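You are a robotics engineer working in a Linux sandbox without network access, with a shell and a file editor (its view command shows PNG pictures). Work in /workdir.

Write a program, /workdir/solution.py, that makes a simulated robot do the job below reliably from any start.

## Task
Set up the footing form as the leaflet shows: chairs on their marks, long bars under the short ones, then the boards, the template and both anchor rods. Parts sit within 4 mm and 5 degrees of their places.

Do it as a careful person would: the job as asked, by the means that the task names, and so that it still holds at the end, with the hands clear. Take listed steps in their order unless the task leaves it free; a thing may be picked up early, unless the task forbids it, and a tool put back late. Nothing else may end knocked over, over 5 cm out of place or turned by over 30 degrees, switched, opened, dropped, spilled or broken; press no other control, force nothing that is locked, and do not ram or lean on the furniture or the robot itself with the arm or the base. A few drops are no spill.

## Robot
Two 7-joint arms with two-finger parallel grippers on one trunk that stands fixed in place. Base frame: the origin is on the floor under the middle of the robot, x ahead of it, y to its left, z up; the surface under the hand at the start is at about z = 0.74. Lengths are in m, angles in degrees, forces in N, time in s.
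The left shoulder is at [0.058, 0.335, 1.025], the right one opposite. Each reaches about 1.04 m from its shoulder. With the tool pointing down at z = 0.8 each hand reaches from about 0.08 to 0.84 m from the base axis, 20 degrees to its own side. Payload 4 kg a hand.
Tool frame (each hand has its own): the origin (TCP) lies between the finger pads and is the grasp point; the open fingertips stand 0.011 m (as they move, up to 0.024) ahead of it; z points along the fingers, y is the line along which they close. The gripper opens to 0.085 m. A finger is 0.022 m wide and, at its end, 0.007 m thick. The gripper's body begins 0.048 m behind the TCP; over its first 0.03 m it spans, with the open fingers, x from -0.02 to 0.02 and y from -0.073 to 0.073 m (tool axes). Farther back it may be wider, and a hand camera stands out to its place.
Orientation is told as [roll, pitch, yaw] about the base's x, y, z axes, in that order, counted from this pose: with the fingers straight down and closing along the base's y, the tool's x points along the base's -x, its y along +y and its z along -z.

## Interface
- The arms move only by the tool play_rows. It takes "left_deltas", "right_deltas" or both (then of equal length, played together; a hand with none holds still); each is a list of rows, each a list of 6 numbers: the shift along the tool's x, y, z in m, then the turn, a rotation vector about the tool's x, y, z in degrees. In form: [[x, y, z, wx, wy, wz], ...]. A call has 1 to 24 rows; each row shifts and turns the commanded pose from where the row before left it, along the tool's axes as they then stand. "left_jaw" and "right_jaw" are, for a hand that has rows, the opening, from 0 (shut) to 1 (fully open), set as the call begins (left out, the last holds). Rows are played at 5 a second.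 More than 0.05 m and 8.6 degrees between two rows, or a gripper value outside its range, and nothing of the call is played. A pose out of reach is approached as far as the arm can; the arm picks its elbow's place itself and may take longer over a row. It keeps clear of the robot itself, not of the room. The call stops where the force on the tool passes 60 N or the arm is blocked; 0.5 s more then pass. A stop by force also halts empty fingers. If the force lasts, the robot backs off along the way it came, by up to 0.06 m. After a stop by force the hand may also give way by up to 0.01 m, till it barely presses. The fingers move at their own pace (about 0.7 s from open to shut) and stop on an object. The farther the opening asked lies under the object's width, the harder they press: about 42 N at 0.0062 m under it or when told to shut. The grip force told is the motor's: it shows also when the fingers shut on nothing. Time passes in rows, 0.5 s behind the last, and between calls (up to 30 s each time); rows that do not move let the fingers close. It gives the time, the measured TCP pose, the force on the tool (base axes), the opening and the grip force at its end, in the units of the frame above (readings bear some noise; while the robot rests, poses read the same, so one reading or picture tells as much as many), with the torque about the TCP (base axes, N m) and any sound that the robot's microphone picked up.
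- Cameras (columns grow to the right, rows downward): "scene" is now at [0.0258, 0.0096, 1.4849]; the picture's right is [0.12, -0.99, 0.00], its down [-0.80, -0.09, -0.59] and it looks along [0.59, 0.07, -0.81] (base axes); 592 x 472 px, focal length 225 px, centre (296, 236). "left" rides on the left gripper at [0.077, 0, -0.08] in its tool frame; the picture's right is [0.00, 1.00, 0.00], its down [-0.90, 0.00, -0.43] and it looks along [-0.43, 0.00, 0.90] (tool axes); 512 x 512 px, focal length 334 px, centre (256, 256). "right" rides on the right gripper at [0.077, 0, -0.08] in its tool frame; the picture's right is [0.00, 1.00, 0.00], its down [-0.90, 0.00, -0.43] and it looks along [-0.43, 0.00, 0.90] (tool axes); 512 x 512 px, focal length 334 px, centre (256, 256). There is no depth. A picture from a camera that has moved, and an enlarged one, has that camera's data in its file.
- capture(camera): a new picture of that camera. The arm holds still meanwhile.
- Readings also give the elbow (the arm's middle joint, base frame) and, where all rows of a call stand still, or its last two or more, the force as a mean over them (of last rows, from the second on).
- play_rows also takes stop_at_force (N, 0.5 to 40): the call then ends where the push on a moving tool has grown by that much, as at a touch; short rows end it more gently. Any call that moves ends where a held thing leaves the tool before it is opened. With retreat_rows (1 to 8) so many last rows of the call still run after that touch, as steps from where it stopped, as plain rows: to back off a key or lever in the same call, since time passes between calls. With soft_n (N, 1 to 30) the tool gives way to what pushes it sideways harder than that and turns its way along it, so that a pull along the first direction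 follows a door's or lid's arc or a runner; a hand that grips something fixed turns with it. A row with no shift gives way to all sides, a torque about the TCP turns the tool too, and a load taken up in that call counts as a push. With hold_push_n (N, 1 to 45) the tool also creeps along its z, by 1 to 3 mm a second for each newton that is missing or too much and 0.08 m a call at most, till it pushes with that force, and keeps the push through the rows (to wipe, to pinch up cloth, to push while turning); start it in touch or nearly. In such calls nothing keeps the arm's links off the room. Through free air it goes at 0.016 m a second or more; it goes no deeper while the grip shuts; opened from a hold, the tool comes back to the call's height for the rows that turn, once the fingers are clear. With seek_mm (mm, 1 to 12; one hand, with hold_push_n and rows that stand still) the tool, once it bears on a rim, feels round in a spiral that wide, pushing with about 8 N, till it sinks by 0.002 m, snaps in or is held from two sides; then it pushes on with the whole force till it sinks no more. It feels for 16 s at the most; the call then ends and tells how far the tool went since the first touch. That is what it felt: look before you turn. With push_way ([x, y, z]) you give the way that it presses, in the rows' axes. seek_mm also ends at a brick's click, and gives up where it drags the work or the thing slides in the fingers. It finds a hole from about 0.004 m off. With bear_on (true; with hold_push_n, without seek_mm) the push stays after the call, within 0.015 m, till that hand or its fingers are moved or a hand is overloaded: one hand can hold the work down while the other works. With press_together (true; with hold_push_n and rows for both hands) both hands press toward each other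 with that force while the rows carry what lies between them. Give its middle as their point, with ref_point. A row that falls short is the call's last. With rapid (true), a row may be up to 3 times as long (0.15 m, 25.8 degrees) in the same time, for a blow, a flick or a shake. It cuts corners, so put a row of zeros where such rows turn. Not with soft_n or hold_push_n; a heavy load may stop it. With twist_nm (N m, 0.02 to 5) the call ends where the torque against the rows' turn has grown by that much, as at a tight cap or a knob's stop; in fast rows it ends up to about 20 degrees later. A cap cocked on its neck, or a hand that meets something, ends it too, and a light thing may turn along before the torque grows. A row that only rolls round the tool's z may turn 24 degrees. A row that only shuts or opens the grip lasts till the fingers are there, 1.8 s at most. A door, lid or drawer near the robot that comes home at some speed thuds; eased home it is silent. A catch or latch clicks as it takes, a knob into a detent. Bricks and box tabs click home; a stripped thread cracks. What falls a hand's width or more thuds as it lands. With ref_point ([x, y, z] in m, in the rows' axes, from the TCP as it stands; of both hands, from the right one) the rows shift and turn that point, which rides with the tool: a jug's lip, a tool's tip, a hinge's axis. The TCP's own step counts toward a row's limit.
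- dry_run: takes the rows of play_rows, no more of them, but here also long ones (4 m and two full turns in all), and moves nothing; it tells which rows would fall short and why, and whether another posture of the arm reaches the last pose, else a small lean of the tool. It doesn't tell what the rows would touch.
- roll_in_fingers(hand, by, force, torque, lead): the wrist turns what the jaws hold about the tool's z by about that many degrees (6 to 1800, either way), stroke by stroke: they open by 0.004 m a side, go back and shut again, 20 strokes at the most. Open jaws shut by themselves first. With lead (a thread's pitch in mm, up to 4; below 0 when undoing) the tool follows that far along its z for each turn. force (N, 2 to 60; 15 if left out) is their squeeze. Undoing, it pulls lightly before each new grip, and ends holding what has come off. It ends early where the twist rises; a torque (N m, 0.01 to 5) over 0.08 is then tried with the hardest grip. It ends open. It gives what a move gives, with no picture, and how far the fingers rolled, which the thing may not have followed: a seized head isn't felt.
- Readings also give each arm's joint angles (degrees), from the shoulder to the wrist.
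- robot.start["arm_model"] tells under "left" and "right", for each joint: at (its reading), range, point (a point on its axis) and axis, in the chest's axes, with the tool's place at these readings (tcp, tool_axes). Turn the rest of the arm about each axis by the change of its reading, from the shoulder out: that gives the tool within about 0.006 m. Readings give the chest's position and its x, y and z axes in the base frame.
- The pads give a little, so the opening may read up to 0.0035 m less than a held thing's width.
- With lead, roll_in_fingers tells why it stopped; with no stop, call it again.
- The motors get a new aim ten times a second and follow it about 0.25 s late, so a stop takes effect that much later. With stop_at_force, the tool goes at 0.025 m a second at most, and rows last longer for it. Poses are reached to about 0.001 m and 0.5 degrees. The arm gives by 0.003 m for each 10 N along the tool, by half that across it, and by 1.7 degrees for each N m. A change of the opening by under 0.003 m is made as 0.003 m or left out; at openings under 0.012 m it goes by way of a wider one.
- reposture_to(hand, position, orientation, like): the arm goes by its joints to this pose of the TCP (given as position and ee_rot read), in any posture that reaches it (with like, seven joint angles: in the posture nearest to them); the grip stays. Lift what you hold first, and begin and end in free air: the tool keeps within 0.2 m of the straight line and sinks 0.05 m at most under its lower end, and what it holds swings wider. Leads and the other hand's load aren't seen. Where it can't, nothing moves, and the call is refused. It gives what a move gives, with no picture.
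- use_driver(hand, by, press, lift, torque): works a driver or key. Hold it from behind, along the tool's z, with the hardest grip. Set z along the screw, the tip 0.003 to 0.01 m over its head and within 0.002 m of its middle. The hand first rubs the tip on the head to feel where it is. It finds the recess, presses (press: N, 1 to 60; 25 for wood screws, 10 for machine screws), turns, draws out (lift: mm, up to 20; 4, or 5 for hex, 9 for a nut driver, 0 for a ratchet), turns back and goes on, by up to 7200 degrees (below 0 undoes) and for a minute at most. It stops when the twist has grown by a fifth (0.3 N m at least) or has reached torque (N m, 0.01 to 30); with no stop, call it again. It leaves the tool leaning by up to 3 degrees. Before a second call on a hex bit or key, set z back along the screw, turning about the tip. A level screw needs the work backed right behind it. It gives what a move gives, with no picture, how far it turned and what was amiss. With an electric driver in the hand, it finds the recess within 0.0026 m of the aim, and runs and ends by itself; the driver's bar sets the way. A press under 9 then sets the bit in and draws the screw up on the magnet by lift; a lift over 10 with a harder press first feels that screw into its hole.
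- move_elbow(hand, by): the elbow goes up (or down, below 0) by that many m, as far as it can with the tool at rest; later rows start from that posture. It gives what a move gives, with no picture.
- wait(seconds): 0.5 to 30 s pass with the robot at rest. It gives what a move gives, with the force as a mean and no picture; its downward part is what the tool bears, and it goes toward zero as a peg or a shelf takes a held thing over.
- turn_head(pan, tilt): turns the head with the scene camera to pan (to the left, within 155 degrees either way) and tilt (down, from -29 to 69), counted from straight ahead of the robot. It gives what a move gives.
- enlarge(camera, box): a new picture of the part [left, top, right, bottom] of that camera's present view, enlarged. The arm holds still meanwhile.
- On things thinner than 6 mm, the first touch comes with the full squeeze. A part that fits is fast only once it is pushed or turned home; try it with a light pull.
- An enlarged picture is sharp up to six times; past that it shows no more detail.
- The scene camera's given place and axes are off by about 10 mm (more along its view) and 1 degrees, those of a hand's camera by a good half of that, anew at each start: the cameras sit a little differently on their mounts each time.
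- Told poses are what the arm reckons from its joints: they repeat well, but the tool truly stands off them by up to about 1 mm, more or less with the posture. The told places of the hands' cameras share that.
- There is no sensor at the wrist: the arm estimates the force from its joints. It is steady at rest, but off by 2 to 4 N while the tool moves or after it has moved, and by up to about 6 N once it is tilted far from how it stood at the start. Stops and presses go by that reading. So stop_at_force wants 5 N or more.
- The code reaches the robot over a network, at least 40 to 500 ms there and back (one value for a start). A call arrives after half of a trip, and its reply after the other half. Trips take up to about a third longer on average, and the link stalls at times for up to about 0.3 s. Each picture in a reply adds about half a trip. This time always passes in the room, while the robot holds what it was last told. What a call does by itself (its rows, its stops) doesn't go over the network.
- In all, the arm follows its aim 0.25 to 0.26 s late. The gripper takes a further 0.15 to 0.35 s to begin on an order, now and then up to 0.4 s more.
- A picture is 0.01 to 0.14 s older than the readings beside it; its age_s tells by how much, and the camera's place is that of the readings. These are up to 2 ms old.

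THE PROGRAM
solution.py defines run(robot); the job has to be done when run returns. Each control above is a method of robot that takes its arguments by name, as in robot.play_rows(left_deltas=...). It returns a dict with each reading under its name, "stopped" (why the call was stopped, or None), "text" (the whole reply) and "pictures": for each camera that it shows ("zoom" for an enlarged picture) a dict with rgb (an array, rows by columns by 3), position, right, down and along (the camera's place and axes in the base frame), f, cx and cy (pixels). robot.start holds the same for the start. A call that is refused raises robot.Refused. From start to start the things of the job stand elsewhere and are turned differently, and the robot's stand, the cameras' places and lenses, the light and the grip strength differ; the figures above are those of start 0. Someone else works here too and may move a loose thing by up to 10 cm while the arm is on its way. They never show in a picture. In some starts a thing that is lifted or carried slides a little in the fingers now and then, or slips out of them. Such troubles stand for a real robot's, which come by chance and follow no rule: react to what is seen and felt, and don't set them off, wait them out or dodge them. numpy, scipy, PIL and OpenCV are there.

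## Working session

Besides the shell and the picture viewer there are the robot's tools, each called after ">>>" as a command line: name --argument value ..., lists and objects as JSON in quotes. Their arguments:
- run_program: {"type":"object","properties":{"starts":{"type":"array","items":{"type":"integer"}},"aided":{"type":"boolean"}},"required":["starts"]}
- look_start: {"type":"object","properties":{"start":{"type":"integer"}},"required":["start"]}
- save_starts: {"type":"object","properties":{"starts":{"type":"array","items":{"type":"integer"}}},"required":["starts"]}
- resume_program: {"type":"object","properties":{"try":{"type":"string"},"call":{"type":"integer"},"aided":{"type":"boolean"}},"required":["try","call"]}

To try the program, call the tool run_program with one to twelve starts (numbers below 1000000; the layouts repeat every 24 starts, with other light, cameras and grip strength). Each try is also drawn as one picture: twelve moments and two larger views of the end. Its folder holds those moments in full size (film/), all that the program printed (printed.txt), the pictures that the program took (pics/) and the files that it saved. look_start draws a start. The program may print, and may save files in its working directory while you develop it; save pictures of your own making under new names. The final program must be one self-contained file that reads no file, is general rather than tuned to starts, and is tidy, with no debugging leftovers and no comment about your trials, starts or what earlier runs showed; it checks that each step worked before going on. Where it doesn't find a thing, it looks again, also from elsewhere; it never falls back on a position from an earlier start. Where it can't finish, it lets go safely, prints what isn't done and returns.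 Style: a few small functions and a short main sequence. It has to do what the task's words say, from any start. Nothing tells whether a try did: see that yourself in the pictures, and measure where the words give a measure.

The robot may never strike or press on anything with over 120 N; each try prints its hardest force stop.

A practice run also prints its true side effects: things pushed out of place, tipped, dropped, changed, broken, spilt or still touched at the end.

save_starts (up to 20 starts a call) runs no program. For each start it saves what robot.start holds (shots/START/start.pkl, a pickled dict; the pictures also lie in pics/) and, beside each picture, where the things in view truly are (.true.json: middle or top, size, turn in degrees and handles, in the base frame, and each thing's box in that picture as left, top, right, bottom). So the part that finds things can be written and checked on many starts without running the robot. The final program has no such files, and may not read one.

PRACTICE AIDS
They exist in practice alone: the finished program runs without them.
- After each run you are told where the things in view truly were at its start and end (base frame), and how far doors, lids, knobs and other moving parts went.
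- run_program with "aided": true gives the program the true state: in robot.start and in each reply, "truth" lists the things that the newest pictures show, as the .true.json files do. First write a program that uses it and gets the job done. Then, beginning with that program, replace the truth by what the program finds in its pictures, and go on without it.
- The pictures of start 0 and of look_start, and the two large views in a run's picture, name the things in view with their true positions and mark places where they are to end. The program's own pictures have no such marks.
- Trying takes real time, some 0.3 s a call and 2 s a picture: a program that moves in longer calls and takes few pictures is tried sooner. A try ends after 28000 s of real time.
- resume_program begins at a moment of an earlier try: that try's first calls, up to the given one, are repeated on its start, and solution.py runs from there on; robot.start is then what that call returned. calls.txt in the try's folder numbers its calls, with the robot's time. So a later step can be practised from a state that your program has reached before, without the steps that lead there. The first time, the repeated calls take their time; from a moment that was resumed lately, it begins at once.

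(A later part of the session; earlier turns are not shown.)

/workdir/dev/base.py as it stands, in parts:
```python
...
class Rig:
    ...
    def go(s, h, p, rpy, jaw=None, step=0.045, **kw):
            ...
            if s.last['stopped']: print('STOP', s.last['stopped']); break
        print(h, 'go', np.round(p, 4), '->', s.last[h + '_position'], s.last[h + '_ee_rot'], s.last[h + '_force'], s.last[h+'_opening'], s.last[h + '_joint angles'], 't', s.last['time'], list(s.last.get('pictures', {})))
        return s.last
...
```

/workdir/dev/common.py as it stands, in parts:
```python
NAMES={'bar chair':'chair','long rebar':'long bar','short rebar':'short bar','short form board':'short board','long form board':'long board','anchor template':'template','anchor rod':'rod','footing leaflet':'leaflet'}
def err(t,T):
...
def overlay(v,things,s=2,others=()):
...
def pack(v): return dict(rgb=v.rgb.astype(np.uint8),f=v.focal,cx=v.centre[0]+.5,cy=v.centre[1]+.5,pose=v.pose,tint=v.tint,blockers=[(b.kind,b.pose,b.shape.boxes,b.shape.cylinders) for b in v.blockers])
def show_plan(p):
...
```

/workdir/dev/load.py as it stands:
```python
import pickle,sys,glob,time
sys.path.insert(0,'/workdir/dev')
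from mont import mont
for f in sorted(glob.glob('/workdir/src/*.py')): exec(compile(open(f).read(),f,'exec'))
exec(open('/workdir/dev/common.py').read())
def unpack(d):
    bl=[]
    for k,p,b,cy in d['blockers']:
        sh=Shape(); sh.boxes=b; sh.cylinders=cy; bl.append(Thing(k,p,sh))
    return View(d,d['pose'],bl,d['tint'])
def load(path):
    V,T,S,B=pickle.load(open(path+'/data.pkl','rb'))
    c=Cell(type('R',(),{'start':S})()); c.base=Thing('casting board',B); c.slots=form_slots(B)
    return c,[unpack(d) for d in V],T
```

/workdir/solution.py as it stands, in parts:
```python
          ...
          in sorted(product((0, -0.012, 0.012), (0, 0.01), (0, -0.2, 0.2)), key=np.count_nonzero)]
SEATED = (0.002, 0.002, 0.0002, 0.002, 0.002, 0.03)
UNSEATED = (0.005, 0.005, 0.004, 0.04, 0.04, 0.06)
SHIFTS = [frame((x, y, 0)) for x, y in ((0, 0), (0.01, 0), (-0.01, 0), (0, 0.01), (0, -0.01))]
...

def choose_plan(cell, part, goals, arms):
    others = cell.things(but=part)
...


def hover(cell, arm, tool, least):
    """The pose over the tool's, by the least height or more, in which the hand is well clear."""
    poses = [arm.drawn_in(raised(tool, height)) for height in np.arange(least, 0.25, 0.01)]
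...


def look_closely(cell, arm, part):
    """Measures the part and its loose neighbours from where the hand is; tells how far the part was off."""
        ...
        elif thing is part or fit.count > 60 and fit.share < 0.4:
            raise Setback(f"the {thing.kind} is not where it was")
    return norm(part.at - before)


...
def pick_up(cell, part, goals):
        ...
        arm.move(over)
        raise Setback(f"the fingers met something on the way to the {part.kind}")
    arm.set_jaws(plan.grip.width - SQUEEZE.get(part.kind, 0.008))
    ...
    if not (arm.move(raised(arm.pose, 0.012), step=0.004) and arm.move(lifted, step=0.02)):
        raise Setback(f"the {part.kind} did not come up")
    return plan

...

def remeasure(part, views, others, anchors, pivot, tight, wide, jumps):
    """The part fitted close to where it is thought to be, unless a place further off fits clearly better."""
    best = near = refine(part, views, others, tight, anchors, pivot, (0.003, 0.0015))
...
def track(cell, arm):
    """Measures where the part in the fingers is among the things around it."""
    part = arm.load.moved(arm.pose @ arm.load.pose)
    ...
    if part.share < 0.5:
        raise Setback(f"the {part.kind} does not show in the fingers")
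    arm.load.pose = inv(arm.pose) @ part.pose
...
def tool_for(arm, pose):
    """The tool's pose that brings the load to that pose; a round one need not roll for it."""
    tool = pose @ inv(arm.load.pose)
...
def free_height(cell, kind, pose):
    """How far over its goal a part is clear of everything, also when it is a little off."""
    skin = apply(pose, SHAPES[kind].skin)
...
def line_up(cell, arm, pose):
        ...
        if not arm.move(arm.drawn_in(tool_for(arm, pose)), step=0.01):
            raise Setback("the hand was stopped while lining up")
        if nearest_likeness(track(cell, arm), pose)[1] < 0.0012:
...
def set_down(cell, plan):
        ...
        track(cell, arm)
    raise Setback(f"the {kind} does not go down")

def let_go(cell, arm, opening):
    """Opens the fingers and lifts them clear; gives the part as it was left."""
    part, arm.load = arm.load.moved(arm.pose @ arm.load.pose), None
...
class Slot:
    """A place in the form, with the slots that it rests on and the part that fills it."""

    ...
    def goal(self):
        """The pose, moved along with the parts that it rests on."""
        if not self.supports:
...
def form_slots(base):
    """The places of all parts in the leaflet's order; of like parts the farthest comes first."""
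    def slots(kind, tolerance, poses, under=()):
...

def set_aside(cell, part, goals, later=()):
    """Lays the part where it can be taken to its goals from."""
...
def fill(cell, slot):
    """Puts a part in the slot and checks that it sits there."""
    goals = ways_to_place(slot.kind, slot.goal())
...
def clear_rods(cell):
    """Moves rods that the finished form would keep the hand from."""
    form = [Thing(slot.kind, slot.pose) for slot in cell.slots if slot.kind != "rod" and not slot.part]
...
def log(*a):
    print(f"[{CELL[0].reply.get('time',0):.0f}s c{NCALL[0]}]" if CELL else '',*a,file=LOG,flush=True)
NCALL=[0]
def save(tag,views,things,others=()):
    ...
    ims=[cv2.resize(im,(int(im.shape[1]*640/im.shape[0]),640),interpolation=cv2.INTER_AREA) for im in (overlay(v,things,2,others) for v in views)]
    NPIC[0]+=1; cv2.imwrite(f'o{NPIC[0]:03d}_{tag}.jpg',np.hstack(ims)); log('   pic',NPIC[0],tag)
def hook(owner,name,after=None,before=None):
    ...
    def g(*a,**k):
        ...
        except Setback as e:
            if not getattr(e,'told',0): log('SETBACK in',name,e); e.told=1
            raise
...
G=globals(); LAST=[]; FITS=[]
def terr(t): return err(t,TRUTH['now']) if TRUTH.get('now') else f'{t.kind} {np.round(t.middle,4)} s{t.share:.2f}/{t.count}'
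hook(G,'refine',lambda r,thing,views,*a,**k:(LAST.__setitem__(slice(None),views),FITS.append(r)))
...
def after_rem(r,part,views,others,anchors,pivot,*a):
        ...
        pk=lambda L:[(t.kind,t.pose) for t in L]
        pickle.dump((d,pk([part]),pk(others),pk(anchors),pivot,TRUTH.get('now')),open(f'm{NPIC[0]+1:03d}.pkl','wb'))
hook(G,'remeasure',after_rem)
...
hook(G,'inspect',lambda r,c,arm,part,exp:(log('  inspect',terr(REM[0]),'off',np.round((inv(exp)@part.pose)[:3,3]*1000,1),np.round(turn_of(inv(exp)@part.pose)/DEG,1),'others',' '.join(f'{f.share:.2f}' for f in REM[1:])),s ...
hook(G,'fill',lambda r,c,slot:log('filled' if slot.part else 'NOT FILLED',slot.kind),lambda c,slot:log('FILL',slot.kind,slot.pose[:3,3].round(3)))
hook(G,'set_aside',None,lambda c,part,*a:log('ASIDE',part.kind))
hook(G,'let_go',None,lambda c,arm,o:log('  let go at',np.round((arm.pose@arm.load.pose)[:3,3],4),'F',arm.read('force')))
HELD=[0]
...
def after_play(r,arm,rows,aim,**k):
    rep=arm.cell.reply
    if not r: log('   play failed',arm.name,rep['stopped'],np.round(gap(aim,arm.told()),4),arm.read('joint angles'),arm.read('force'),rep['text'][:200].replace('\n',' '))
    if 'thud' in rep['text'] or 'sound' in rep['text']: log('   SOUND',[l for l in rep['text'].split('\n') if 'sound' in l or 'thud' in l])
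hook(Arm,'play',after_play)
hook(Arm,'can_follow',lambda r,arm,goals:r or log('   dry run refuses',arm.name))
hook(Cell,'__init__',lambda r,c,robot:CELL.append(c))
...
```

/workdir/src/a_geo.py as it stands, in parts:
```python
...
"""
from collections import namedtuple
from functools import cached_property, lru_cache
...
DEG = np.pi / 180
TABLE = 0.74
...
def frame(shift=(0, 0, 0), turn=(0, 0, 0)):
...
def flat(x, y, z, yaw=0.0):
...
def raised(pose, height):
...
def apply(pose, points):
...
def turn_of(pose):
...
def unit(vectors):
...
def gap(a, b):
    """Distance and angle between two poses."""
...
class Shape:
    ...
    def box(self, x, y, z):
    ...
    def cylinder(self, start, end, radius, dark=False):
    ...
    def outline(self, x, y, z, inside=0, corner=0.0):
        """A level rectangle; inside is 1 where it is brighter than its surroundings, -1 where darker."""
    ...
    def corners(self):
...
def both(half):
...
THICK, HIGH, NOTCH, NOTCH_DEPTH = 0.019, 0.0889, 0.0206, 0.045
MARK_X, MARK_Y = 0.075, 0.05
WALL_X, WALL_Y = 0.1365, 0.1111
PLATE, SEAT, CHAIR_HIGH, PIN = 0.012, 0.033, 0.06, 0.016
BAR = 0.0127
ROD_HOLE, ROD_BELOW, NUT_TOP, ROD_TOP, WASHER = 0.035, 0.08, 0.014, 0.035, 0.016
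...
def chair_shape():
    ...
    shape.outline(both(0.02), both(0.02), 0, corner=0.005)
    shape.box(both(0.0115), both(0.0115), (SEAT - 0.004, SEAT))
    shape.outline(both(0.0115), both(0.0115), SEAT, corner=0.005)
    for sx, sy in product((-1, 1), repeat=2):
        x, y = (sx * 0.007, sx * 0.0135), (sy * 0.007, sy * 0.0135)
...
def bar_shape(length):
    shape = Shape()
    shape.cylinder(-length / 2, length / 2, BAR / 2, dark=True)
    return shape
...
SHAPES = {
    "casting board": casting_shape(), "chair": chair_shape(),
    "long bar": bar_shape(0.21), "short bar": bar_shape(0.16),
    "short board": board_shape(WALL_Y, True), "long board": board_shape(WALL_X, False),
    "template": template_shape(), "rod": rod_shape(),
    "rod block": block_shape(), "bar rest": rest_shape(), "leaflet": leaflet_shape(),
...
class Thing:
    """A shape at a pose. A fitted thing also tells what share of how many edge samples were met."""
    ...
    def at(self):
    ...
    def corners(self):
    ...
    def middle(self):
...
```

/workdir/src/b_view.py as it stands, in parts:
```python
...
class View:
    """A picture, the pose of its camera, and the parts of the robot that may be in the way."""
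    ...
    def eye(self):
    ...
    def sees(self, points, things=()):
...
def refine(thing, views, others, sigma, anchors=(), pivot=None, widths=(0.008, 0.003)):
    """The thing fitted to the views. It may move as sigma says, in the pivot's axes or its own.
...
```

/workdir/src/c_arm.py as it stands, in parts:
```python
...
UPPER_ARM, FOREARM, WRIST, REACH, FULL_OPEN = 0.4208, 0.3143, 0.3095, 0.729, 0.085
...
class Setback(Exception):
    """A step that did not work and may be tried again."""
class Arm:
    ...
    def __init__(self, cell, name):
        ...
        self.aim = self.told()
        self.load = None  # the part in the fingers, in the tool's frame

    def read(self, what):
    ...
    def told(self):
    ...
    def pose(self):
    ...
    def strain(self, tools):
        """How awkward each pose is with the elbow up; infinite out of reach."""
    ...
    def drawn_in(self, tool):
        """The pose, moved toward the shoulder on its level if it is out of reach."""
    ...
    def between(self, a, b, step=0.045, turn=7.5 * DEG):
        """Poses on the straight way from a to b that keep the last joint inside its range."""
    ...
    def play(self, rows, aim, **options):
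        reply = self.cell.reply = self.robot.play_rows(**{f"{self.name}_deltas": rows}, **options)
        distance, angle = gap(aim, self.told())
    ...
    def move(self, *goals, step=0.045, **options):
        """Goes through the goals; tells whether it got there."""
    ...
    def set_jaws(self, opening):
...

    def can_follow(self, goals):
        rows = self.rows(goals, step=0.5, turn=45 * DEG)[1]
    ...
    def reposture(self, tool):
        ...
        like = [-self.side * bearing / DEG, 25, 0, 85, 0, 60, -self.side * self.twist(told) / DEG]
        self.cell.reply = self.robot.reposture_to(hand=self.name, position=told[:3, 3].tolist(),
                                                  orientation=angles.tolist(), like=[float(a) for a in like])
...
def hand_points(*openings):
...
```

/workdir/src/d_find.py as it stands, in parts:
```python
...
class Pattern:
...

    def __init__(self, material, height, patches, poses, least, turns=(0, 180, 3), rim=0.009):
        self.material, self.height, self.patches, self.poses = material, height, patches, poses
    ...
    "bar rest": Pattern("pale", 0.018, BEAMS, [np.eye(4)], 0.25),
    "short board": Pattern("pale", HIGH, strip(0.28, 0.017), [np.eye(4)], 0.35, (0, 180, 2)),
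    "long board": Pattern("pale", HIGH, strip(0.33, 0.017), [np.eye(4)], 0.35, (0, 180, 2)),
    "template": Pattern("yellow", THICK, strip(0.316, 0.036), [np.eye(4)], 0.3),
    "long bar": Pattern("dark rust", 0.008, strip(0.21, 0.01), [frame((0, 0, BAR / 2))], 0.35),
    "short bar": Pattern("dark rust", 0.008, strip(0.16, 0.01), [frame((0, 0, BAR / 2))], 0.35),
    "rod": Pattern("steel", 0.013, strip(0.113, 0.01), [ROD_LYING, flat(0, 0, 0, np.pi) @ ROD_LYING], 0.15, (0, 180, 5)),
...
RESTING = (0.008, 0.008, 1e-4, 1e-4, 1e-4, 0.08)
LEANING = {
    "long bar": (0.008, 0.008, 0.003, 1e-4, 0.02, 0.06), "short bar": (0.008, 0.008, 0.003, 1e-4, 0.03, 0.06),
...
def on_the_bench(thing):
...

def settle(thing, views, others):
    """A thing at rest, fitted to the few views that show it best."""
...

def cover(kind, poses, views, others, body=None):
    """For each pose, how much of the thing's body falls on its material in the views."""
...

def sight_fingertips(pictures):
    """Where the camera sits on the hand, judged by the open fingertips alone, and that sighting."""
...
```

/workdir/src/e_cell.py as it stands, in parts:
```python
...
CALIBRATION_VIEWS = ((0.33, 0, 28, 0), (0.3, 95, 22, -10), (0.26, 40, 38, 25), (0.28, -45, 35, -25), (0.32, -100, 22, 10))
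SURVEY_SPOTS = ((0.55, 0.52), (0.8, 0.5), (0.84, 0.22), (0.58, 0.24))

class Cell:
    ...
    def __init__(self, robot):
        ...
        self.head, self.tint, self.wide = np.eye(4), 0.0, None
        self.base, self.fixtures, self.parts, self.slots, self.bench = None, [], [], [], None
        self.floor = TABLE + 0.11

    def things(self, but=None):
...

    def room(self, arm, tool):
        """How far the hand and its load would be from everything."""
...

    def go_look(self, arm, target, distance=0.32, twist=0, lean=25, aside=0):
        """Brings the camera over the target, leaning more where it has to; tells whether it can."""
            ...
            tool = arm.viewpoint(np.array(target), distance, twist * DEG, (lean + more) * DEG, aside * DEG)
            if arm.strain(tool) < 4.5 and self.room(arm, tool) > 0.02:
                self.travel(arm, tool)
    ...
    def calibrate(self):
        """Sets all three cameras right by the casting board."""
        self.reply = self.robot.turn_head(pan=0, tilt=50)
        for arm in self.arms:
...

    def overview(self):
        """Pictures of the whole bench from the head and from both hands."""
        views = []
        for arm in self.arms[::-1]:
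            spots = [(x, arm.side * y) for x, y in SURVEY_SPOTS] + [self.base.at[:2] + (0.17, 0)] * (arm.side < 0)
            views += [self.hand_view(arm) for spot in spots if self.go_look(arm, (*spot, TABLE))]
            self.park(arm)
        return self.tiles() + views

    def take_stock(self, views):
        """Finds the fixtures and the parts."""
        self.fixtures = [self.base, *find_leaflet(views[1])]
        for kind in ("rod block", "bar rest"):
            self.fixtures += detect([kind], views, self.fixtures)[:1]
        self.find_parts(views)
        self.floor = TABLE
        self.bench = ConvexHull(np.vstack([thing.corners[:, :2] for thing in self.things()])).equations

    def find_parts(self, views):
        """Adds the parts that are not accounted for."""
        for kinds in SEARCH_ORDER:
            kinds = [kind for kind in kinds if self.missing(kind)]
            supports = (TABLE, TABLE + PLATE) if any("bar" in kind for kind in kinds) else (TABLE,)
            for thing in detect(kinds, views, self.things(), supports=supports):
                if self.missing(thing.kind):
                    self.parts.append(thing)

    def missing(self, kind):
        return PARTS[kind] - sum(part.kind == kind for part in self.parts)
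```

```bash
cd /workdir && cp -r src src_v1 && python3 - <<'EOF'
import re
p='src/a_geo.py'; s=open(p).read()
s=s.replace("PLATE, SEAT, CHAIR_HIGH, PIN = 0.012, 0.033, 0.06, 0.016","PLATE, SEAT, CHAIR_HIGH, PIN = 0.012, 0.0297, 0.06, 0.016")
s=s.replace("shape.cylinder(-length / 2, length / 2, BAR / 2, dark=True)","shape.cylinder(-length / 2, length / 2, BAR / 2 - 0.0004, dark=True)")
s=s.replace("""    shape.box(both(0.0115), both(0.0115), (SEAT - 0.004, SEAT))
    shape.outline(both(0.0115), both(0.0115), SEAT, corner=0.005)
""","""    shape.box(both(0.0115), both(0.0115), (SEAT - 0.004, SEAT))
    shape.outline(both(0.0115), both(0.0115), SEAT, corner=0.005)
""")
open(p,'w').write(s)

p='src/e_cell.py'; s=open(p).read()
old=s[s.index("    def room(self, arm, tool):"):s.index("    def go_look(")]
new='''    def room(self, arm, tool, floor=TABLE):
        """How far the hand and its load would be from everything."""
        points, margins = hand_points(arm.opening)
        if arm.load:
            carried = apply(arm.load.pose, arm.load.shape.skin)
            points, margins = np.vstack([points, carried]), np.r_[margins, np.zeros(len(carried))]
        points = apply(tool, points)
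        return min(clearance(points, margins, self.things(), 0.04), (points[:, 2] - margins).min() - floor)

    def travel(self, arm, goal):
        """Takes the hand up, over everything that could stand on the bench, and down to the goal."""
        for other in self.arms:
            if other is not arm and goal is not arm.home:
                self.park(other)
        start = arm.pose
        floor = SKYLINE if norm((start - goal)[:2, 3]) > 0.04 else TABLE
        for level in max(start[2, 3], goal[2, 3]) + np.arange(0, 0.3, 0.02):
            ends = [raised(pose, level - pose[2, 3]) for pose in (start, goal)]
            way = [arm.drawn_in(pose) for pose in [ends[0], *arm.between(*ends)]]
            if all(self.room(arm, pose, floor) > 0.02 for pose in way):
                break
        else:
            raise Setback("there is no free way")
        for leg in (way[:1], way[1:], [goal]):
            distance, angle = gap(arm.pose, leg[-1])
            if (distance > 0.001 or angle > DEG / 2) and not arm.move(*leg):
                raise Setback(f"the {arm.name} arm did not get there")

    def park(self, arm):
        if gap(arm.pose, arm.home)[0] > 0.02:
            try:
                self.travel(arm, arm.home)
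            except Setback:
                arm.move(arm.drawn_in(raised(arm.pose, max(1.05 - arm.pose[2, 3], 0))))
                arm.reposture(arm.home)

'''
s=s.replace(old,new)
s=s.replace("if arm.strain(tool) < 4.5 and self.room(arm, tool) > 0.02:","if arm.strain(tool) < 4.5 and self.room(arm, tool, SKYLINE) > 0.02:")
s=s.replace('''        self.base, self.fixtures, self.parts, self.slots, self.bench = None, [], [], [], None
        self.floor = TABLE + 0.11
''','''        self.base, self.fixtures, self.parts, self.slots, self.bench = None, [], [], [], None
        self.setbacks, self.failed = 0, Counter()
''')
s=s.replace('''SURVEY_SPOTS = ((0.55''','''SKYLINE = TABLE + HIGH + PIN
SURVEY_SPOTS = ((0.55''')
s=s.replace("self.reply = self.robot.turn_head(pan=0, tilt=50)","self.reply = self.robot.turn_head(pan=(0, 15, -15)[self.setbacks % 3], tilt=50)")
old=s[s.index("    def overview(self):"):]
new='''    def overview(self):
        """Pictures of the whole bench from the head and from both hands, from other sides each time."""
        views, twist = [], (0, 50, -50, 25, -25)[self.setbacks % 5]
        for arm in self.arms[::-1]:
            spots = [(x, arm.side * y) for x, y in SURVEY_SPOTS] + [self.base.at[:2] + (0.17, 0)] * (arm.side < 0)
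            spots += [self.base.at[:2]] * bool(self.setbacks)
            views += [self.hand_view(arm) for spot in spots if self.go_look(arm, (*spot, TABLE), twist=twist)]
            self.park(arm)
        return self.tiles() + views

    def take_stock(self, views):
        """Keeps the things that are still where they were, and finds the others."""
        placed, self.fixtures = self.placed(), [self.base, *find_leaflet(views[1])] + self.fixtures[2:]
        for thing in self.things()[2:]:
            fit = settle(thing, views, self.things(but=thing), seated=thing in placed)
            if fit.share > 0.55 and fit.count > 40:
                thing.pose = fit.pose
            elif thing not in placed or fit.count > 40:
                self.forget(thing)
        for kind in ("rod block", "bar rest"):
            if all(fixture.kind != kind for fixture in self.fixtures):
                self.fixtures += detect([kind], views, self.things())[:1]
        for kinds in SEARCH_ORDER:
            kinds = [kind for kind in kinds if self.missing(kind)]
            supports = (TABLE, TABLE + PLATE) if self.setbacks or "long bar" in kinds or "short bar" in kinds else (TABLE,)
            for thing in detect(kinds, views, self.things(), supports=supports):
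                self.parts += [thing] * bool(self.missing(thing.kind))
        if self.bench is None:
            self.bench = ConvexHull(np.vstack([thing.corners[:, :2] for thing in self.things()])).equations

    def forget(self, thing):
        self.parts = [part for part in self.parts if part is not thing]
        self.fixtures = [fixture for fixture in self.fixtures if fixture is not thing]
        for slot in self.slots:
            slot.part = None if slot.part is thing else slot.part

    def missing(self, kind):
        return PARTS[kind] - sum(part.kind == kind for part in self.parts)
'''
s=s.replace(old,new)
open(p,'w').write(s)

p='src/a_geo.py'; s=open(p).read()
s=s.replace("from collections import namedtuple","from collections import Counter, namedtuple")
open(p,'w').write(s)

p='src/d_find.py'; s=open(p).read()
old=s[s.index("def settle("):s.index("def cover(")]
new='''def settle(thing, views, others, seated=False):
    """A thing at rest, fitted to the few views that show it best."""
    def worth(view):
        return view.sees(apply(thing.pose, thing.shape.core), others).mean() * view.focal / norm(view.eye - thing.at)

    worths = {view: worth(view) for view in views}
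    best = sorted((view for view in views if worths[view] > 0), key=worths.get)[-4:]
    if not best:
        return thing.moved(thing.pose)
    if seated:
        return refine(thing, best, others, SEATED, pivot=frame(thing.middle), widths=(0.004, 0.0015))
    if thing.kind in LEANING and len(best) > 1:
        thing = refine(thing, best, others, LEANING[thing.kind])
        level = thing.moved(on_the_bench(thing))
        if abs(level.corners - thing.corners)[:, 2].max() > 0.0035:
            return thing
        thing = level
    return refine(thing, best, others, RESTING, pivot=frame(thing.middle))


'''
s=s.replace(old,new)
s=s.replace('''LEANING = {''','''SEATED = (0.002, 0.002, 0.0002, 0.002, 0.002, 0.03)
LEANING = {''')
open(p,'w').write(s)
EOF
cat > src/g_work.py <<'EOF'


# ---------------------------------------------------------------- moving a part

FIRM_IN_HAND = (0.0005, 0.0005, 0.0005, 0.005, 0.005, 0.005)
SLID_IN_HAND = (0.006, 0.001, 0.006, 0.015, 0.1, 0.015)
SLIDES = [frame((x, 0, z), (0, turn, 0)) for x, z, turn
          in sorted(product((0, -0.012, 0.012), (0, 0.01), (0, -0.2, 0.2)), key=np.count_nonzero)]
UNSEATED = (0.005, 0.005, 0.004, 0.04, 0.04, 0.06)
SHIFTS = [frame((x, y, 0)) for x, y in ((0, 0), (0.01, 0), (-0.01, 0), (0, 0.01), (0, -0.01))]
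SQUEEZE = {"chair": 0.004}


def nearest_likeness(part, pose):
    return max(likenesses(part.kind, pose), key=lambda same: same[:3, 0] @ part.pose[:3, 0])


def misfit(part, pose):
    """How far the part's middle is from where the pose would have it, and by what angle it is turned."""
    same = part.moved(nearest_likeness(part, pose))
    axes = (part.pose[:3, 0], same.pose[:3, 0])
    angle = np.arcsin(min(norm(np.cross(*axes)), 1)) if part.kind in ROUND else gap(part.pose, same.pose)[1]
    return norm(part.middle - same.middle), angle


def apart(a, b):
    return b.distance(apply(a.pose, a.shape.core)).min()


def choose_plan(cell, part, goals, arms):
    """The best plan that the arm says it can follow; grips that have failed come last."""
    others = cell.things(but=part)
    for plan in sorted(plans(arms, part, goals, others, others),
                       key=lambda plan: plan.cost + 4 * cell.failed[plan.arm, id(plan.grip)]):
        tools = [plan.arm.drawn_in(raised(stance.tool, lift))
                 for stance in (plan.pick, plan.place) for lift in (0.1, 0, 0.1)]
        if plan.arm.can_follow(tools):
            return plan
    raise Setback(f"there is no way to move the {part.kind}")


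def hover(cell, arm, tool, least, floor=TABLE):
    """The pose over the tool's, by the least height or more, in which the hand is well clear."""
    poses = [arm.drawn_in(raised(tool, height)) for height in np.arange(least, 0.25, 0.01)]
    return next((pose for pose in poses if cell.room(arm, pose, floor) > 0.022), poses[-1])


def look_closely(cell, arm, part):
    """Measures the part and its loose neighbours from where the hand is."""
    view = cell.hand_view(arm)
    for thing in [part, *[other for other in cell.loose() if other is not part and apart(part, other) < 0.12]]:
        fit = settle(thing, [view], cell.things(but=thing))
        if fit.share > 0.6 and fit.count > 40:
            thing.pose = fit.pose
        elif thing is part or fit.count > 80 and fit.share < 0.35:
            raise Setback(f"the {thing.kind} is not where it was")


def check_grip(arm):
    if not -0.005 < arm.read("opening") - arm.width < 0.003:
        raise Setback(f"the fingers do not hold the {arm.load.kind}")


def approach(cell, part, goals):
    """Brings a hand over the part and looks at it; gives the plan that fits what it saw."""
    plan = choose_plan(cell, part, goals, cell.arms)
    arm = plan.arm
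    arm.set_jaws(FULL_OPEN)
    for _ in range(4):
        cell.travel(arm, hover(cell, arm, plan.pick.tool, 0.06, SKYLINE - 0.015))
        look_closely(cell, arm, part)
        before, plan = plan.pick.tool, choose_plan(cell, part, goals, [arm])
        distance, angle = gap(before, plan.pick.tool)
        if distance < 0.03 and angle < 20 * DEG:
            break
    return plan


def pick_up(cell, part, plan):
    arm, tool = plan.arm, plan.pick.tool
    arm.set_jaws(plan.pick.opening)
    over = hover(cell, arm, tool, 0.03)
    cell.travel(arm, over)
    if not arm.move(tool, step=0.005, stop_at_force=8) and gap(arm.pose, tool)[0] > 0.003:
        arm.move(over, step=0.015)
        raise Setback(f"the fingers met something on the way to the {part.kind}")
    arm.set_jaws(plan.grip.width - SQUEEZE.get(part.kind, 0.008))
    cell.forget(part)
    arm.load, arm.width = part.moved(inv(arm.pose) @ plan.pick.part), plan.grip.width
    check_grip(arm)
    lifted = hover(cell, arm, arm.pose, 0.03)
    if not (arm.move(raised(arm.pose, 0.012), step=0.004) and arm.move(lifted, step=0.02)):
        raise Setback(f"the {part.kind} did not come up")


def views_of(cell, arm, part):
    around = part.middle + 0.08 * np.vstack([np.eye(3), -np.eye(3)])
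    return [cell.hand_view(arm), cell.scene_view(np.vstack([part.corners, around]))]


def remeasure(part, views, others, anchors, pivot, tight, wide, jumps):
    """The part fitted close to where it is thought to be, unless a place further off fits clearly better."""
    best = near = refine(part, views, others, tight, anchors, pivot, (0.003, 0.0015))
    for jump in jumps:
        if best.share > 0.8:
            break
        guess = part.moved(pivot @ jump @ inv(pivot) @ part.pose)
        fit = refine(guess, views, others, wide, anchors, pivot, (0.008, 0.004, 0.0015))
        if fit.share > max(best.share, near.share + 0.07):
            best = fit
    return best


def track(cell, arm):
    """Measures where the part in the fingers is among the things around it."""
    check_grip(arm)
    part = arm.load.moved(arm.pose @ arm.load.pose)
    anchors = [thing for thing in [cell.base, *cell.placed()] if apart(part, thing) < 0.12]
    part = remeasure(part, views_of(cell, arm, part), cell.things(), anchors, arm.pose @ frame((0, 0, 0.015)),
                     FIRM_IN_HAND, SLID_IN_HAND, SLIDES)
    if part.share < 0.5:
        raise Setback(f"the {part.kind} does not show in the fingers")
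    arm.load.pose = inv(arm.pose) @ part.pose


def tool_for(arm, pose):
    """The tool's pose that brings the load to that pose; a round one need not roll for it."""
    roll = 0
    if arm.load.kind in ROUND:
        turn = inv(pose) @ arm.pose @ arm.load.pose
        roll = np.arctan2(turn[2, 1] - turn[1, 2], turn[1, 1] + turn[2, 2])
    return pose @ frame(turn=(roll, 0, 0)) @ inv(arm.load.pose)


def free_height(cell, kind, pose):
    """How far over its goal a part is clear of everything, also when it is a little off."""
    skin = apply(pose, SHAPES[kind].skin)
    return next(height for height in np.arange(0.01, 0.3, 0.002)
                if all(clearance(skin + (x, y, height), 0, cell.things(), 0.005) > 0.004
                       for x, y in product(both(0.004), repeat=2)))


def line_up(cell, arm, pose):
    """Brings the load to the pose by looking and correcting, till a look changes little."""
    for _ in range(4):
        before = arm.load.corners
        track(cell, arm)
        if not arm.move(arm.drawn_in(tool_for(arm, pose)), step=0.01):
            raise Setback("the hand was stopped while lining up")
        if norm(arm.load.corners - before, axis=1).max() < 0.002:
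            return


def lower(cell, arm, goal, force):
    """Lowers the load onto its goal; tells whether it came to bear there and not before."""
    tool = tool_for(arm, goal)
    if arm.load.kind.endswith("board"):
        inward = frame(0.002 * unit(np.r_[cell.base.at[:2] - goal[:2, 3], 0]) * (arm.load.kind == "short board"))
        arm.move(arm.drawn_in(inward @ raised(tool, arm.pose[2, 3] - tool[2, 3])))
        if not arm.move(inward @ raised(tool, 0.005), step=0.004, stop_at_force=force):
            return False
    arm.move(raised(tool, 0.001), raised(tool, -0.001), step=0.003, stop_at_force=force)
    check_grip(arm)
    return gap(arm.pose, tool)[0] < 0.003


def insert(cell, plan):
    """Carries the load to its place in the form and lets go of it once it sits."""
    arm, goal, kind = plan.arm, plan.place.part, plan.arm.load.kind
    height = free_height(cell, kind, goal)
    cell.travel(arm, hover(cell, arm, goal @ inv(arm.load.pose), height + 0.01))
    for force in (8, 8, 12, 16):
        line_up(cell, arm, raised(goal, height))
        if lower(cell, arm, goal, force):
            return let_go(cell, arm, plan.place.opening)
        arm.move(arm.drawn_in(raised(tool_for(arm, goal), height)), step=0.01)
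    raise Setback(f"the {kind} does not go down")


def lay_down(cell, arm, place):
    """Carries the load to a free place on the bench and lets go of it once it bears."""
    cell.travel(arm, hover(cell, arm, place.tool, 0.03))
    check_grip(arm)
    arm.move(raised(place.tool, -0.0005), step=0.004, stop_at_force=7)
    part = let_go(cell, arm, place.opening)
    part.pose = on_the_bench(part.moved(place.part))
    return part


def let_go(cell, arm, opening):
    """Opens the fingers and lifts them clear; gives the part as it was left."""
    part, arm.load = arm.load.moved(arm.pose @ arm.load.pose), None
    arm.set_jaws(opening)
    cell.parts.append(part)
    arm.move(hover(cell, arm, arm.pose, 0.05), step=0.015)
    arm.set_jaws(FULL_OPEN)
    return part


def inspect(cell, arm, part, expected):
    """Measures a part that has just been set down, and checks the placed ones around it."""
    cell.go_look(arm, part.middle, 0.26)
    part.pose = expected
    views = views_of(cell, arm, part)
    for thing in [part, *cell.placed()]:
        fit = remeasure(thing, views, cell.things(but=thing), [cell.base], frame(thing.middle), SEATED, UNSEATED,
                        SHIFTS if thing is part else SHIFTS[:1])
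        if fit.share > 0.55 and fit.count > 40:
            thing.pose = fit.pose
        elif thing is part or fit.count > 80 and fit.share < 0.35:
            raise Setback(f"the {thing.kind} is not where it was put")


# ---------------------------------------------------------------- the form

class Slot:
    """A place in the form, with the slots that it rests on and the part that fills it."""

    def __init__(self, kind, pose, tolerance, supports=()):
        self.kind, self.pose, self.tolerance, self.supports = kind, pose, tolerance, supports
        self.part, self.tries = None, 0

    def holds(self, part, distance=0.004, angle=5 * DEG):
        return part.kind == self.kind and all(np.less(misfit(part, self.pose), (distance, angle)))

    def goal(self):
        """The pose, moved along with the parts that it rests on."""
        if not self.supports:
            return self.pose
        back = inv(self.pose)
        along = np.array([apply(back, support.pose[:3, 3])[0] for support in self.supports])
        shifts = []
        for x, support in zip(along, self.supports):
            moved = support.part.pose @ inv(nearest_likeness(support.part, support.pose))
            shifts.append(apply(back @ moved @ self.pose, (x, 0, 0)) - (x, 0, 0))
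        yaw = (shifts[1][1] - shifts[0][1]) / (along[1] - along[0]) if len(shifts) > 1 else 0
        shift = self.pose[:3, :3] @ (np.mean(shifts, 0) * (not self.kind.endswith("bar"), 1, 1))
        return frame((*shift[:2], 0)) @ self.pose @ flat(0, 0, 0, yaw)


def form_slots(base):
    """The places of all parts in the leaflet's order; of like parts the farthest comes first."""
    def slots(kind, tolerance, poses, under=()):
        made = [Slot(kind, base @ pose, tolerance) for pose in poses]
        for slot in made:
            slot.supports = [other for other in under if crosses(slot, other)]
        return sorted(made, key=lambda slot: -slot.pose[0, 3])

    def crosses(*pair):
        a, b = (Thing(slot.kind, inv(base) @ slot.pose).corners[:, :2] for slot in pair)
        return (a.min(0) < b.max(0)).all() and (b.min(0) < a.max(0)).all()

    across, upright = np.pi / 2, (0, -np.pi / 2, 0)
    chairs = slots("chair", 0.0022, [flat(x, y, 0) for x in both(MARK_X) for y in both(MARK_Y)])
    long_bars = slots("long bar", 0.0028, [flat(0, y, SEAT + BAR / 2) for y in both(MARK_Y)], chairs)
    short_bars = slots("short bar", 0.0028, [flat(x, 0, SEAT + 1.5 * BAR, across) for x in both(MARK_X)], chairs)
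    short_boards = slots("short board", 0.002, [flat(x, 0, 0, across) for x in both(WALL_X)])
    long_boards = slots("long board", 0.0028, [flat(0, y, 0) for y in both(WALL_Y)], short_boards)
    template = slots("template", 0.003, [flat(0, 0, HIGH)], short_boards)
    rods = slots("rod", 0.0035, [frame((x, 0, HIGH + THICK), upright) for x in both(ROD_HOLE)], template)
    return chairs + long_bars + short_bars + short_boards + long_boards + template + rods


def goals_of(cell, kind):
    return [way for slot in cell.slots if slot.kind == kind for way in ways_to_place(kind, slot.pose)]


def cost_of(cell, part, goals, later=()):
    others = [*cell.things(but=part), *later]
    return min((plan.cost for plan in plans(cell.arms, part, goals, others, others, 1)), default=np.inf)


def move_part(cell, part, goals, put):
    """Takes the part and puts it down that way; a grip that fails is remembered."""
    plan = approach(cell, part, goals)
    cell.failed[plan.arm, id(plan.grip)] += 1
    pick_up(cell, part, plan)
    part = put(plan)
    cell.failed[plan.arm, id(plan.grip)] -= 1
    return plan.arm, part


def set_aside(cell, part, later=()):
    """Lays the part where it can be taken to its place in the form from."""
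    places = spare_places(cell, part, goals_of(cell, part.kind), list(later))
    if not places:
        raise Setback(f"there is no free place for the {part.kind}")
    return move_part(cell, part, places, lambda plan: lay_down(cell, plan.arm, plan.place))[1]


def fill(cell, slot):
    """Puts a part in the slot and checks that it sits there."""
    goal, goals = Thing(slot.kind, slot.goal()), ways_to_place(slot.kind, slot.goal())
    parts = [part for part in cell.loose() if part.kind == slot.kind]
    if not parts:
        raise Setback(f"no {slot.kind} is to be seen")
    costs = {part: cost_of(cell, part, goals) for part in [part for part in parts if apart(part, goal) < 0.01] or parts}
    part = min(costs, key=costs.get)
    for other in cell.loose():
        if other is not part and apart(other, goal) < 0.015:
            set_aside(cell, other)
    if costs[part] == np.inf:
        part = set_aside(cell, part)
    slot.tries += 1
    arm, part = move_part(cell, part, goals, lambda plan: insert(cell, plan))
    inspect(cell, arm, part, goal.pose)
    if slot.holds(part, min(slot.tolerance + 0.0005 * (slot.tries - 1), 0.0037), 4 * DEG):
        slot.part = part


def clear_rods(cell):
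    """Moves rods that the finished form would keep the hand from."""
    form = [Thing(slot.kind, slot.pose) for slot in cell.slots if slot.kind != "rod" and not slot.part]
    for rod in [part for part in cell.loose() if part.kind == "rod"]:
        if cost_of(cell, rod, goals_of(cell, "rod"), form) > 14:
            set_aside(cell, rod, form)


def empty_hand(cell, arm):
    """Puts down what the hand still holds, and parks it."""
    if arm.load and arm.read("opening") - arm.width < -0.005:
        arm.load = None
    if arm.load:
        part, grip = arm.load.moved(arm.pose @ arm.load.pose), Grip(inv(arm.load.pose), arm.width, 0)
        places = spare_places(cell, part, goals_of(cell, part.kind), [])
        place = best_stance(grip, places, strains(arm, grip, places), cell.things(), part.moved)
        lay_down(cell, arm, place)
    cell.park(arm)
    arm.set_jaws(FULL_OPEN)


def build(cell):
    """Looks at how things stand and goes on from there, till the form is done."""
    if not cell.base:
        cell.calibrate()
        cell.slots = form_slots(cell.base.pose)
    for arm in cell.arms:
        empty_hand(cell, arm)
    cell.take_stock(cell.overview())
    for slot in cell.slots:
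        slot.part = next((part for part in cell.parts if slot.holds(part)), None)
    for slot in cell.slots:
        if slot.kind == "short board" and not slot.part:
            clear_rods(cell)
        while not slot.part:
            if slot.tries > 5:
                raise Setback(f"the {slot.kind} does not sit")
            fill(cell, slot)
    for arm in cell.arms:
        cell.park(arm)


def run(robot):
    cell = Cell(robot)
    while cell.setbacks < 4:
        try:
            return build(cell)
        except (Setback, robot.Refused) as setback:
            print("Looking again:", setback)
            cell.setbacks += 1
EOF
python3 - <<'EOF'
p='/workdir/src/c_arm.py'; s=open(p).read()
s=s.replace("        self.load = None  # the part in the fingers, in the tool's frame","        self.load, self.width = None, 0.0  # the part in the fingers, in the tool's frame, and its width there")
open(p,'w').write(s)
EOF
cat > dev/tail.py <<'EOF'

# ---- dev instrumentation
import pickle, time, traceback
LOG=open('log.txt','w'); TRUTH={}; CELL=[]; NPIC=[0]; PICS=True; NCALL=[0]
def log(*a):
    print(f"[{CELL[0].reply.get('time',0):.0f}s c{NCALL[0]}]" if CELL else '',*a,file=LOG,flush=True)
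def save(tag,views,things,others=()):
    if not PICS: return
    ims=[cv2.resize(im,(int(im.shape[1]*640/im.shape[0]),640),interpolation=cv2.INTER_AREA) for im in (overlay(v,things,2,others) for v in views)]
    NPIC[0]+=1; cv2.imwrite(f'o{NPIC[0]:03d}_{tag}.jpg',np.hstack(ims))
def hook(owner,name,after=None,before=None):
    f=owner[name] if isinstance(owner,dict) else getattr(owner,name)
    def g(*a,**k):
        if before: before(*a,**k)
        try: r=f(*a,**k)
        except Setback as e:
            if not getattr(e,'told',0):
                log('SETBACK in',name,e,[terr(x) for x in FITS[:1]+FITS[-1:]],f'#{NPIC[0]+1}'); e.told=1
                if LAST and FITS: save('setback',LAST,FITS[:1])
            raise
        if after: after(r,*a,**k)
        return r
    if isinstance(owner,dict): owner[name]=g
    else: setattr(owner,name,g)
G=globals(); LAST=[]; FITS=[]
def terr(t): return err(t,TRUTH['now']) if TRUTH.get('now') else f'{t.kind} {np.round(t.middle,4)} s{t.share:.2f}/{t.count}'
hook(G,'refine',lambda r,thing,views,*a,**k:(LAST.__setitem__(slice(None),views),FITS.append(r)))
REM=[]; pk=lambda L:[(t.kind,t.pose) for t in L]
def packed(views):
    d=[pack(v) for v in views]
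    for x in d: x['rgb']=cv2.imencode('.png',x['rgb'])[1]
    return d
def after_rem(r,part,views,others,anchors,pivot,*a):
    REM.append(r)
    if len(REM)==1 and PICS: pickle.dump((packed(views),pk([part]),pk(others),pk(anchors),pivot,TRUTH.get('now')),open(f'm{NPIC[0]+1:03d}.pkl','wb'))
hook(G,'remeasure',after_rem)
def clear(*a): FITS.clear(); REM.clear()
hook(G,'choose_plan',lambda r,c,part,goals,arms:len(arms)==1 and log(' plan',part.kind,part.at.round(3),show_plan(r)))
hook(G,'look_closely',lambda r,c,arm,part:(save('look',LAST,c.loose(),c.things()),log('  look',terr(FITS[0]),' '.join(f'{f.share:.2f}/{f.count}' for f in FITS[1:]),f'#{NPIC[0]}')),clear)
def after_track(r,c,arm):
    r=REM[0]; d=arm.load.pose@inv(HELD[0]); save('track',LAST,[r,c.base,*c.placed()],c.things())
    log('  track',terr(r),'fits',len(FITS),'inhand',np.round((d@frame((0,0,.015)))[:3,3]*1000-(0,0,15),1),np.round(turn_of(d)/DEG,1),'open',arm.read('opening'),f'#{NPIC[0]}')
hook(G,'track',after_track,clear)
hook(G,'inspect',lambda r,c,arm,part,exp:(save('inspect',LAST,[part,c.base,*c.placed()],c.things()),log('  inspect',terr(REM[0]),'off',np.round((inv(exp)@part.pose)[:3,3]*1000,1),np.round(turn_of(inv(exp)@part.pose)/DEG,1),'others',' '.join(f'{f.share*100:.0f}' for f in REM[1:]),f'#{NPIC[0]}')),clear)
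def dump(c):
    idx=lambda t:next((i for i,p in enumerate(c.parts) if p is t),None)
    pickle.dump(dict(start=START,head=c.head,tint=c.tint,wide=packed([c.wide])[0],fix=pk(c.fixtures),parts=pk(c.parts),slots=[idx(s.part) for s in c.slots],bench=c.bench,setbacks=c.setbacks,
        arms=[(a.offset,a.camera,a.tint,a.aim) for a in c.arms],reply={k:v for k,v in c.reply.items() if k!='pictures'}),open(f's{NCALL[0]}.pkl','wb'))
hook(G,'fill',lambda r,c,slot:slot.part or log('NOT FILLED',slot.kind),lambda c,slot:(dump(c),log('FILL',slot.kind,slot.pose[:3,3].round(3))))
hook(G,'set_aside',None,lambda c,part,*a:log('ASIDE',part.kind))
hook(G,'let_go',None,lambda c,arm,o:log('  let go at',np.round((arm.pose@arm.load.pose)[:3,3],4),'F',arm.read('force')))
hook(G,'lower',lambda r,c,arm,goal,f:r or log('  NOT DOWN',np.round((arm.pose-tool_for(arm,goal))[:3,3]*1000,1),arm.read('force')))
HELD=[0]
for n in ('insert','lay_down','approach','build'): hook(G,n)
hook(G,'pick_up',lambda r,c,part,plan:HELD.__setitem__(0,plan.arm.load.pose))
def after_play(r,arm,rows,aim,**k):
    rep=arm.cell.reply
    if not r: log('   play failed',arm.name,str(rep['stopped'])[:150],np.round(gap(aim,arm.told()),4),arm.read('joint angles'),arm.read('force'))
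    snd=[l[:150] for l in rep['text'].split('\n') if 'sound' in l or 'thud' in l or 'heard' in l]
    if snd: log('   SOUND',snd)
hook(Arm,'play',after_play)
hook(Arm,'can_follow',lambda r,arm,goals:r or log('   dry run refuses',arm.name))
hook(Cell,'__init__',lambda r,c,robot:CELL.append(c))
def before_stock(c,views):
    T=list(TRUTH.get('all',{}).values())
    pickle.dump((packed(views),T,START,c.base.pose,pk(c.fixtures),pk(c.parts),c.setbacks),open(f'data{c.setbacks}.pkl','wb'))
hook(Cell,'take_stock',lambda r,c,views:log('stock',len(c.parts),len(c.fixtures),[k for k in PARTS if c.missing(k)],' '.join(f'{t.share*100:.0f}' for t in c.parts)),before_stock)
hook(Cell,'overview',None,lambda c:TRUTH.pop('all',0))
_run=run
def resume(robot,path):
    global START
    d=pickle.load(open(path,'rb')); START=d['start']; real=robot
    class R:
        start=START
        def __getattr__(s,n): return getattr(real,n)
    mk=lambda L:[Thing(k,p) for k,p in L]
    init=Cell.__init__
    def new(c,robot):
        init(c,robot); c.reply=d['reply']; c.head,c.tint,c.bench,c.setbacks=d['head'],d['tint'],d['bench'],d['setbacks']
        w=d['wide']; w['rgb']=cv2.imdecode(w['rgb'],1); c.wide=View(w,w['pose']); c.fixtures,c.parts=mk(d['fix']),mk(d['parts']); c.base=c.fixtures[0]
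        c.slots=form_slots(c.base.pose)
        for s,i in zip(c.slots,d['slots']): s.part=None if i is None else c.parts[i]
        for a,x in zip(c.arms,d['arms']): a.offset,a.camera,a.tint,a.aim=x
    Cell.__init__=new
    saved=G['look_round']
    def once(c): G['look_round']=saved
    G['look_round']=once
    NCALL[0]=int(path.split('/s')[-1][:-4])
    return R()
def run(robot):
    global START
    START={k:v for k,v in robot.start.items() if k!='pictures'}
    def seen(r,**k):
        NCALL[0]+=1
        if 'pictures' in r and r['pictures'] and r.get('truth'):
            TRUTH['now']=TRUTH.get('last',[])+r['truth']; TRUTH['last']=r['truth']
            for t in r['truth']: TRUTH.setdefault('all',{})[(t['name'],round(t['centre'][0],2),round(t['centre'][1],2))]=t
    for n in ('capture','enlarge','play_rows','dry_run','reposture_to','turn_head'): hook(robot,n,seen)
    if RESUME: robot=resume(robot,RESUME)
    t0=time.time()
    try: _run(robot)
    except Exception as e:
        log(traceback.format_exc()); print('EXC',repr(e))
    c=CELL[0]; m=f'filled {sum(bool(s.part) for s in c.slots)} setbacks {c.setbacks} real {time.time()-t0:.0f}s cpu {time.process_time():.0f}s'; print(m); log(m)
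RESUME=None
EOF
python3 - <<'EOF'
p='/workdir/src/g_work.py'; s=open(p).read()
s=s.replace('''def build(cell):
    """Looks at how things stand and goes on from there, till the form is done."""
    if not cell.base:''','''def look_round(cell):
    """Finds out how things stand."""
    if not cell.base:''')
s=s.replace('''if slot.holds(part)), None)
    for slot in cell.slots:
''','''if slot.holds(part)), None)


def build(cell):
    look_round(cell)
    for slot in cell.slots:
''')
open(p,'w').write(s)
p='/workdir/dev/load.py'; s=open(p).read()
s=s[:s.index('def load(')].replace("    bl=[]\n","    bl=[]\n    if d['rgb'].ndim<3: d['rgb']=cv2.imdecode(d['rgb'],1)\n")+'''def load(path):
    import os
    if os.path.isdir(path): path+='/data.pkl' if os.path.exists(path+'/data.pkl') else '/data0.pkl'
    V,T,S,B,*more=pickle.load(open(path,'rb'))
    c=Cell(type('R',(),{'start':S})()); c.base=Thing('casting board',B); c.slots=form_slots(B)
    if more:
        c.fixtures,c.parts=[[Thing(k,p) for k,p in L] for L in more[:2]]; c.setbacks=more[2]
        for slot in c.slots: slot.part=next((p for p in c.parts if slot.holds(p)),None)
    return c,[unpack(d) for d in V],T
def loadm(path):
    d,part,others,anchors,pivot,T=pickle.load(open(path,'rb'))
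    mk=lambda L:[Thing(k,p) for k,p in L]
    return [unpack(x) for x in d],mk(part)[0],mk(others),mk(anchors),pivot,T
'''
open(p,'w').write(s)
EOF
cat > dev/t7.py <<'EOF'
exec(open('dev/load.py').read())
def set_aside(c,part,later=()):
    t0=time.time(); o=c.things(but=part)
    pl=spare_places(c,part,goals_of(c,part.kind),list(later)); P=plans(c.arms,part,pl,o,o) if pl else []
    print('   STAGE',part.kind,part.at.round(2),len(pl),show_plan(P[0]) if P else 'NONE',f'{time.time()-t0:.1f}s')
    if P: part.pose=on_the_bench(part.moved(P[0].place.part))
for path in sys.argv[1:]:
    c,vs,T=load(path); t0=time.time(); c.take_stock(vs); print(path,f'{time.time()-t0:.0f}s')
    for t in c.parts:
        e=min([norm(t.middle[:2]-x['centre'][:2]) for x in T if NAMES.get(x['name'])==t.kind] or [0])
        if e>0.003 or t.share<0.7: print('  ?',err(t,T))
    if len(c.parts)<15 or len(c.fixtures)<4: print('  MISSING',[k for k in PARTS if c.missing(k)],[f.kind for f in c.fixtures]); continue
    t1=time.time()
    for slot in c.slots:
        if slot.part: continue
        if slot is c.slots[8]: clear_rods(c)
        t0=time.time(); goals=ways_to_place(slot.kind,slot.goal())
        part=min((p for p in c.loose() if p.kind==slot.kind),key=lambda p:cost_of(c,p,goals)); o=c.things(but=part); P=plans(c.arms,part,goals,o,o)
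        if not P: set_aside(c,part); P=plans(c.arms,part,goals,o,o)
        if not P or P[0].cost>5: print('  ',slot.kind,show_plan(P[0]) if P else None,f'h{free_height(c,slot.kind,slot.pose):.3f} {time.time()-t0:.1f}s')
        part.pose=slot.pose; slot.part=part
    print(f'  plan {time.time()-t1:.0f}s')
EOF
dev/build.sh dev/common.py dev/tail.py; python3 dev/t7.py runs/011_start24 runs/011_start30
```

```text
runs/011_start24 15s
   STAGE rod [0.83 0.03 0.76] 77 l 12.5 g[-38.  22.] [c2.5 lean43 tw-78 L0.690 o25] [c6.0 lean42 tw-18 L0.666 o31] 6.6s
   rod r 5.2 g[41. 11.] [c3.7 lean35 tw136 L0.667 o31] [c1.1 lean48 tw-95 L0.643 o31] h0.084 2.1s
  plan 19s
runs/011_start30 16s
   STAGE rod [ 0.82 -0.19  0.74] 77 NONE 4.9s
   STAGE rod [ 0.82 -0.19  0.74] 84 NONE 6.0s
   rod None h0.084 7.3s
  plan 28s
```

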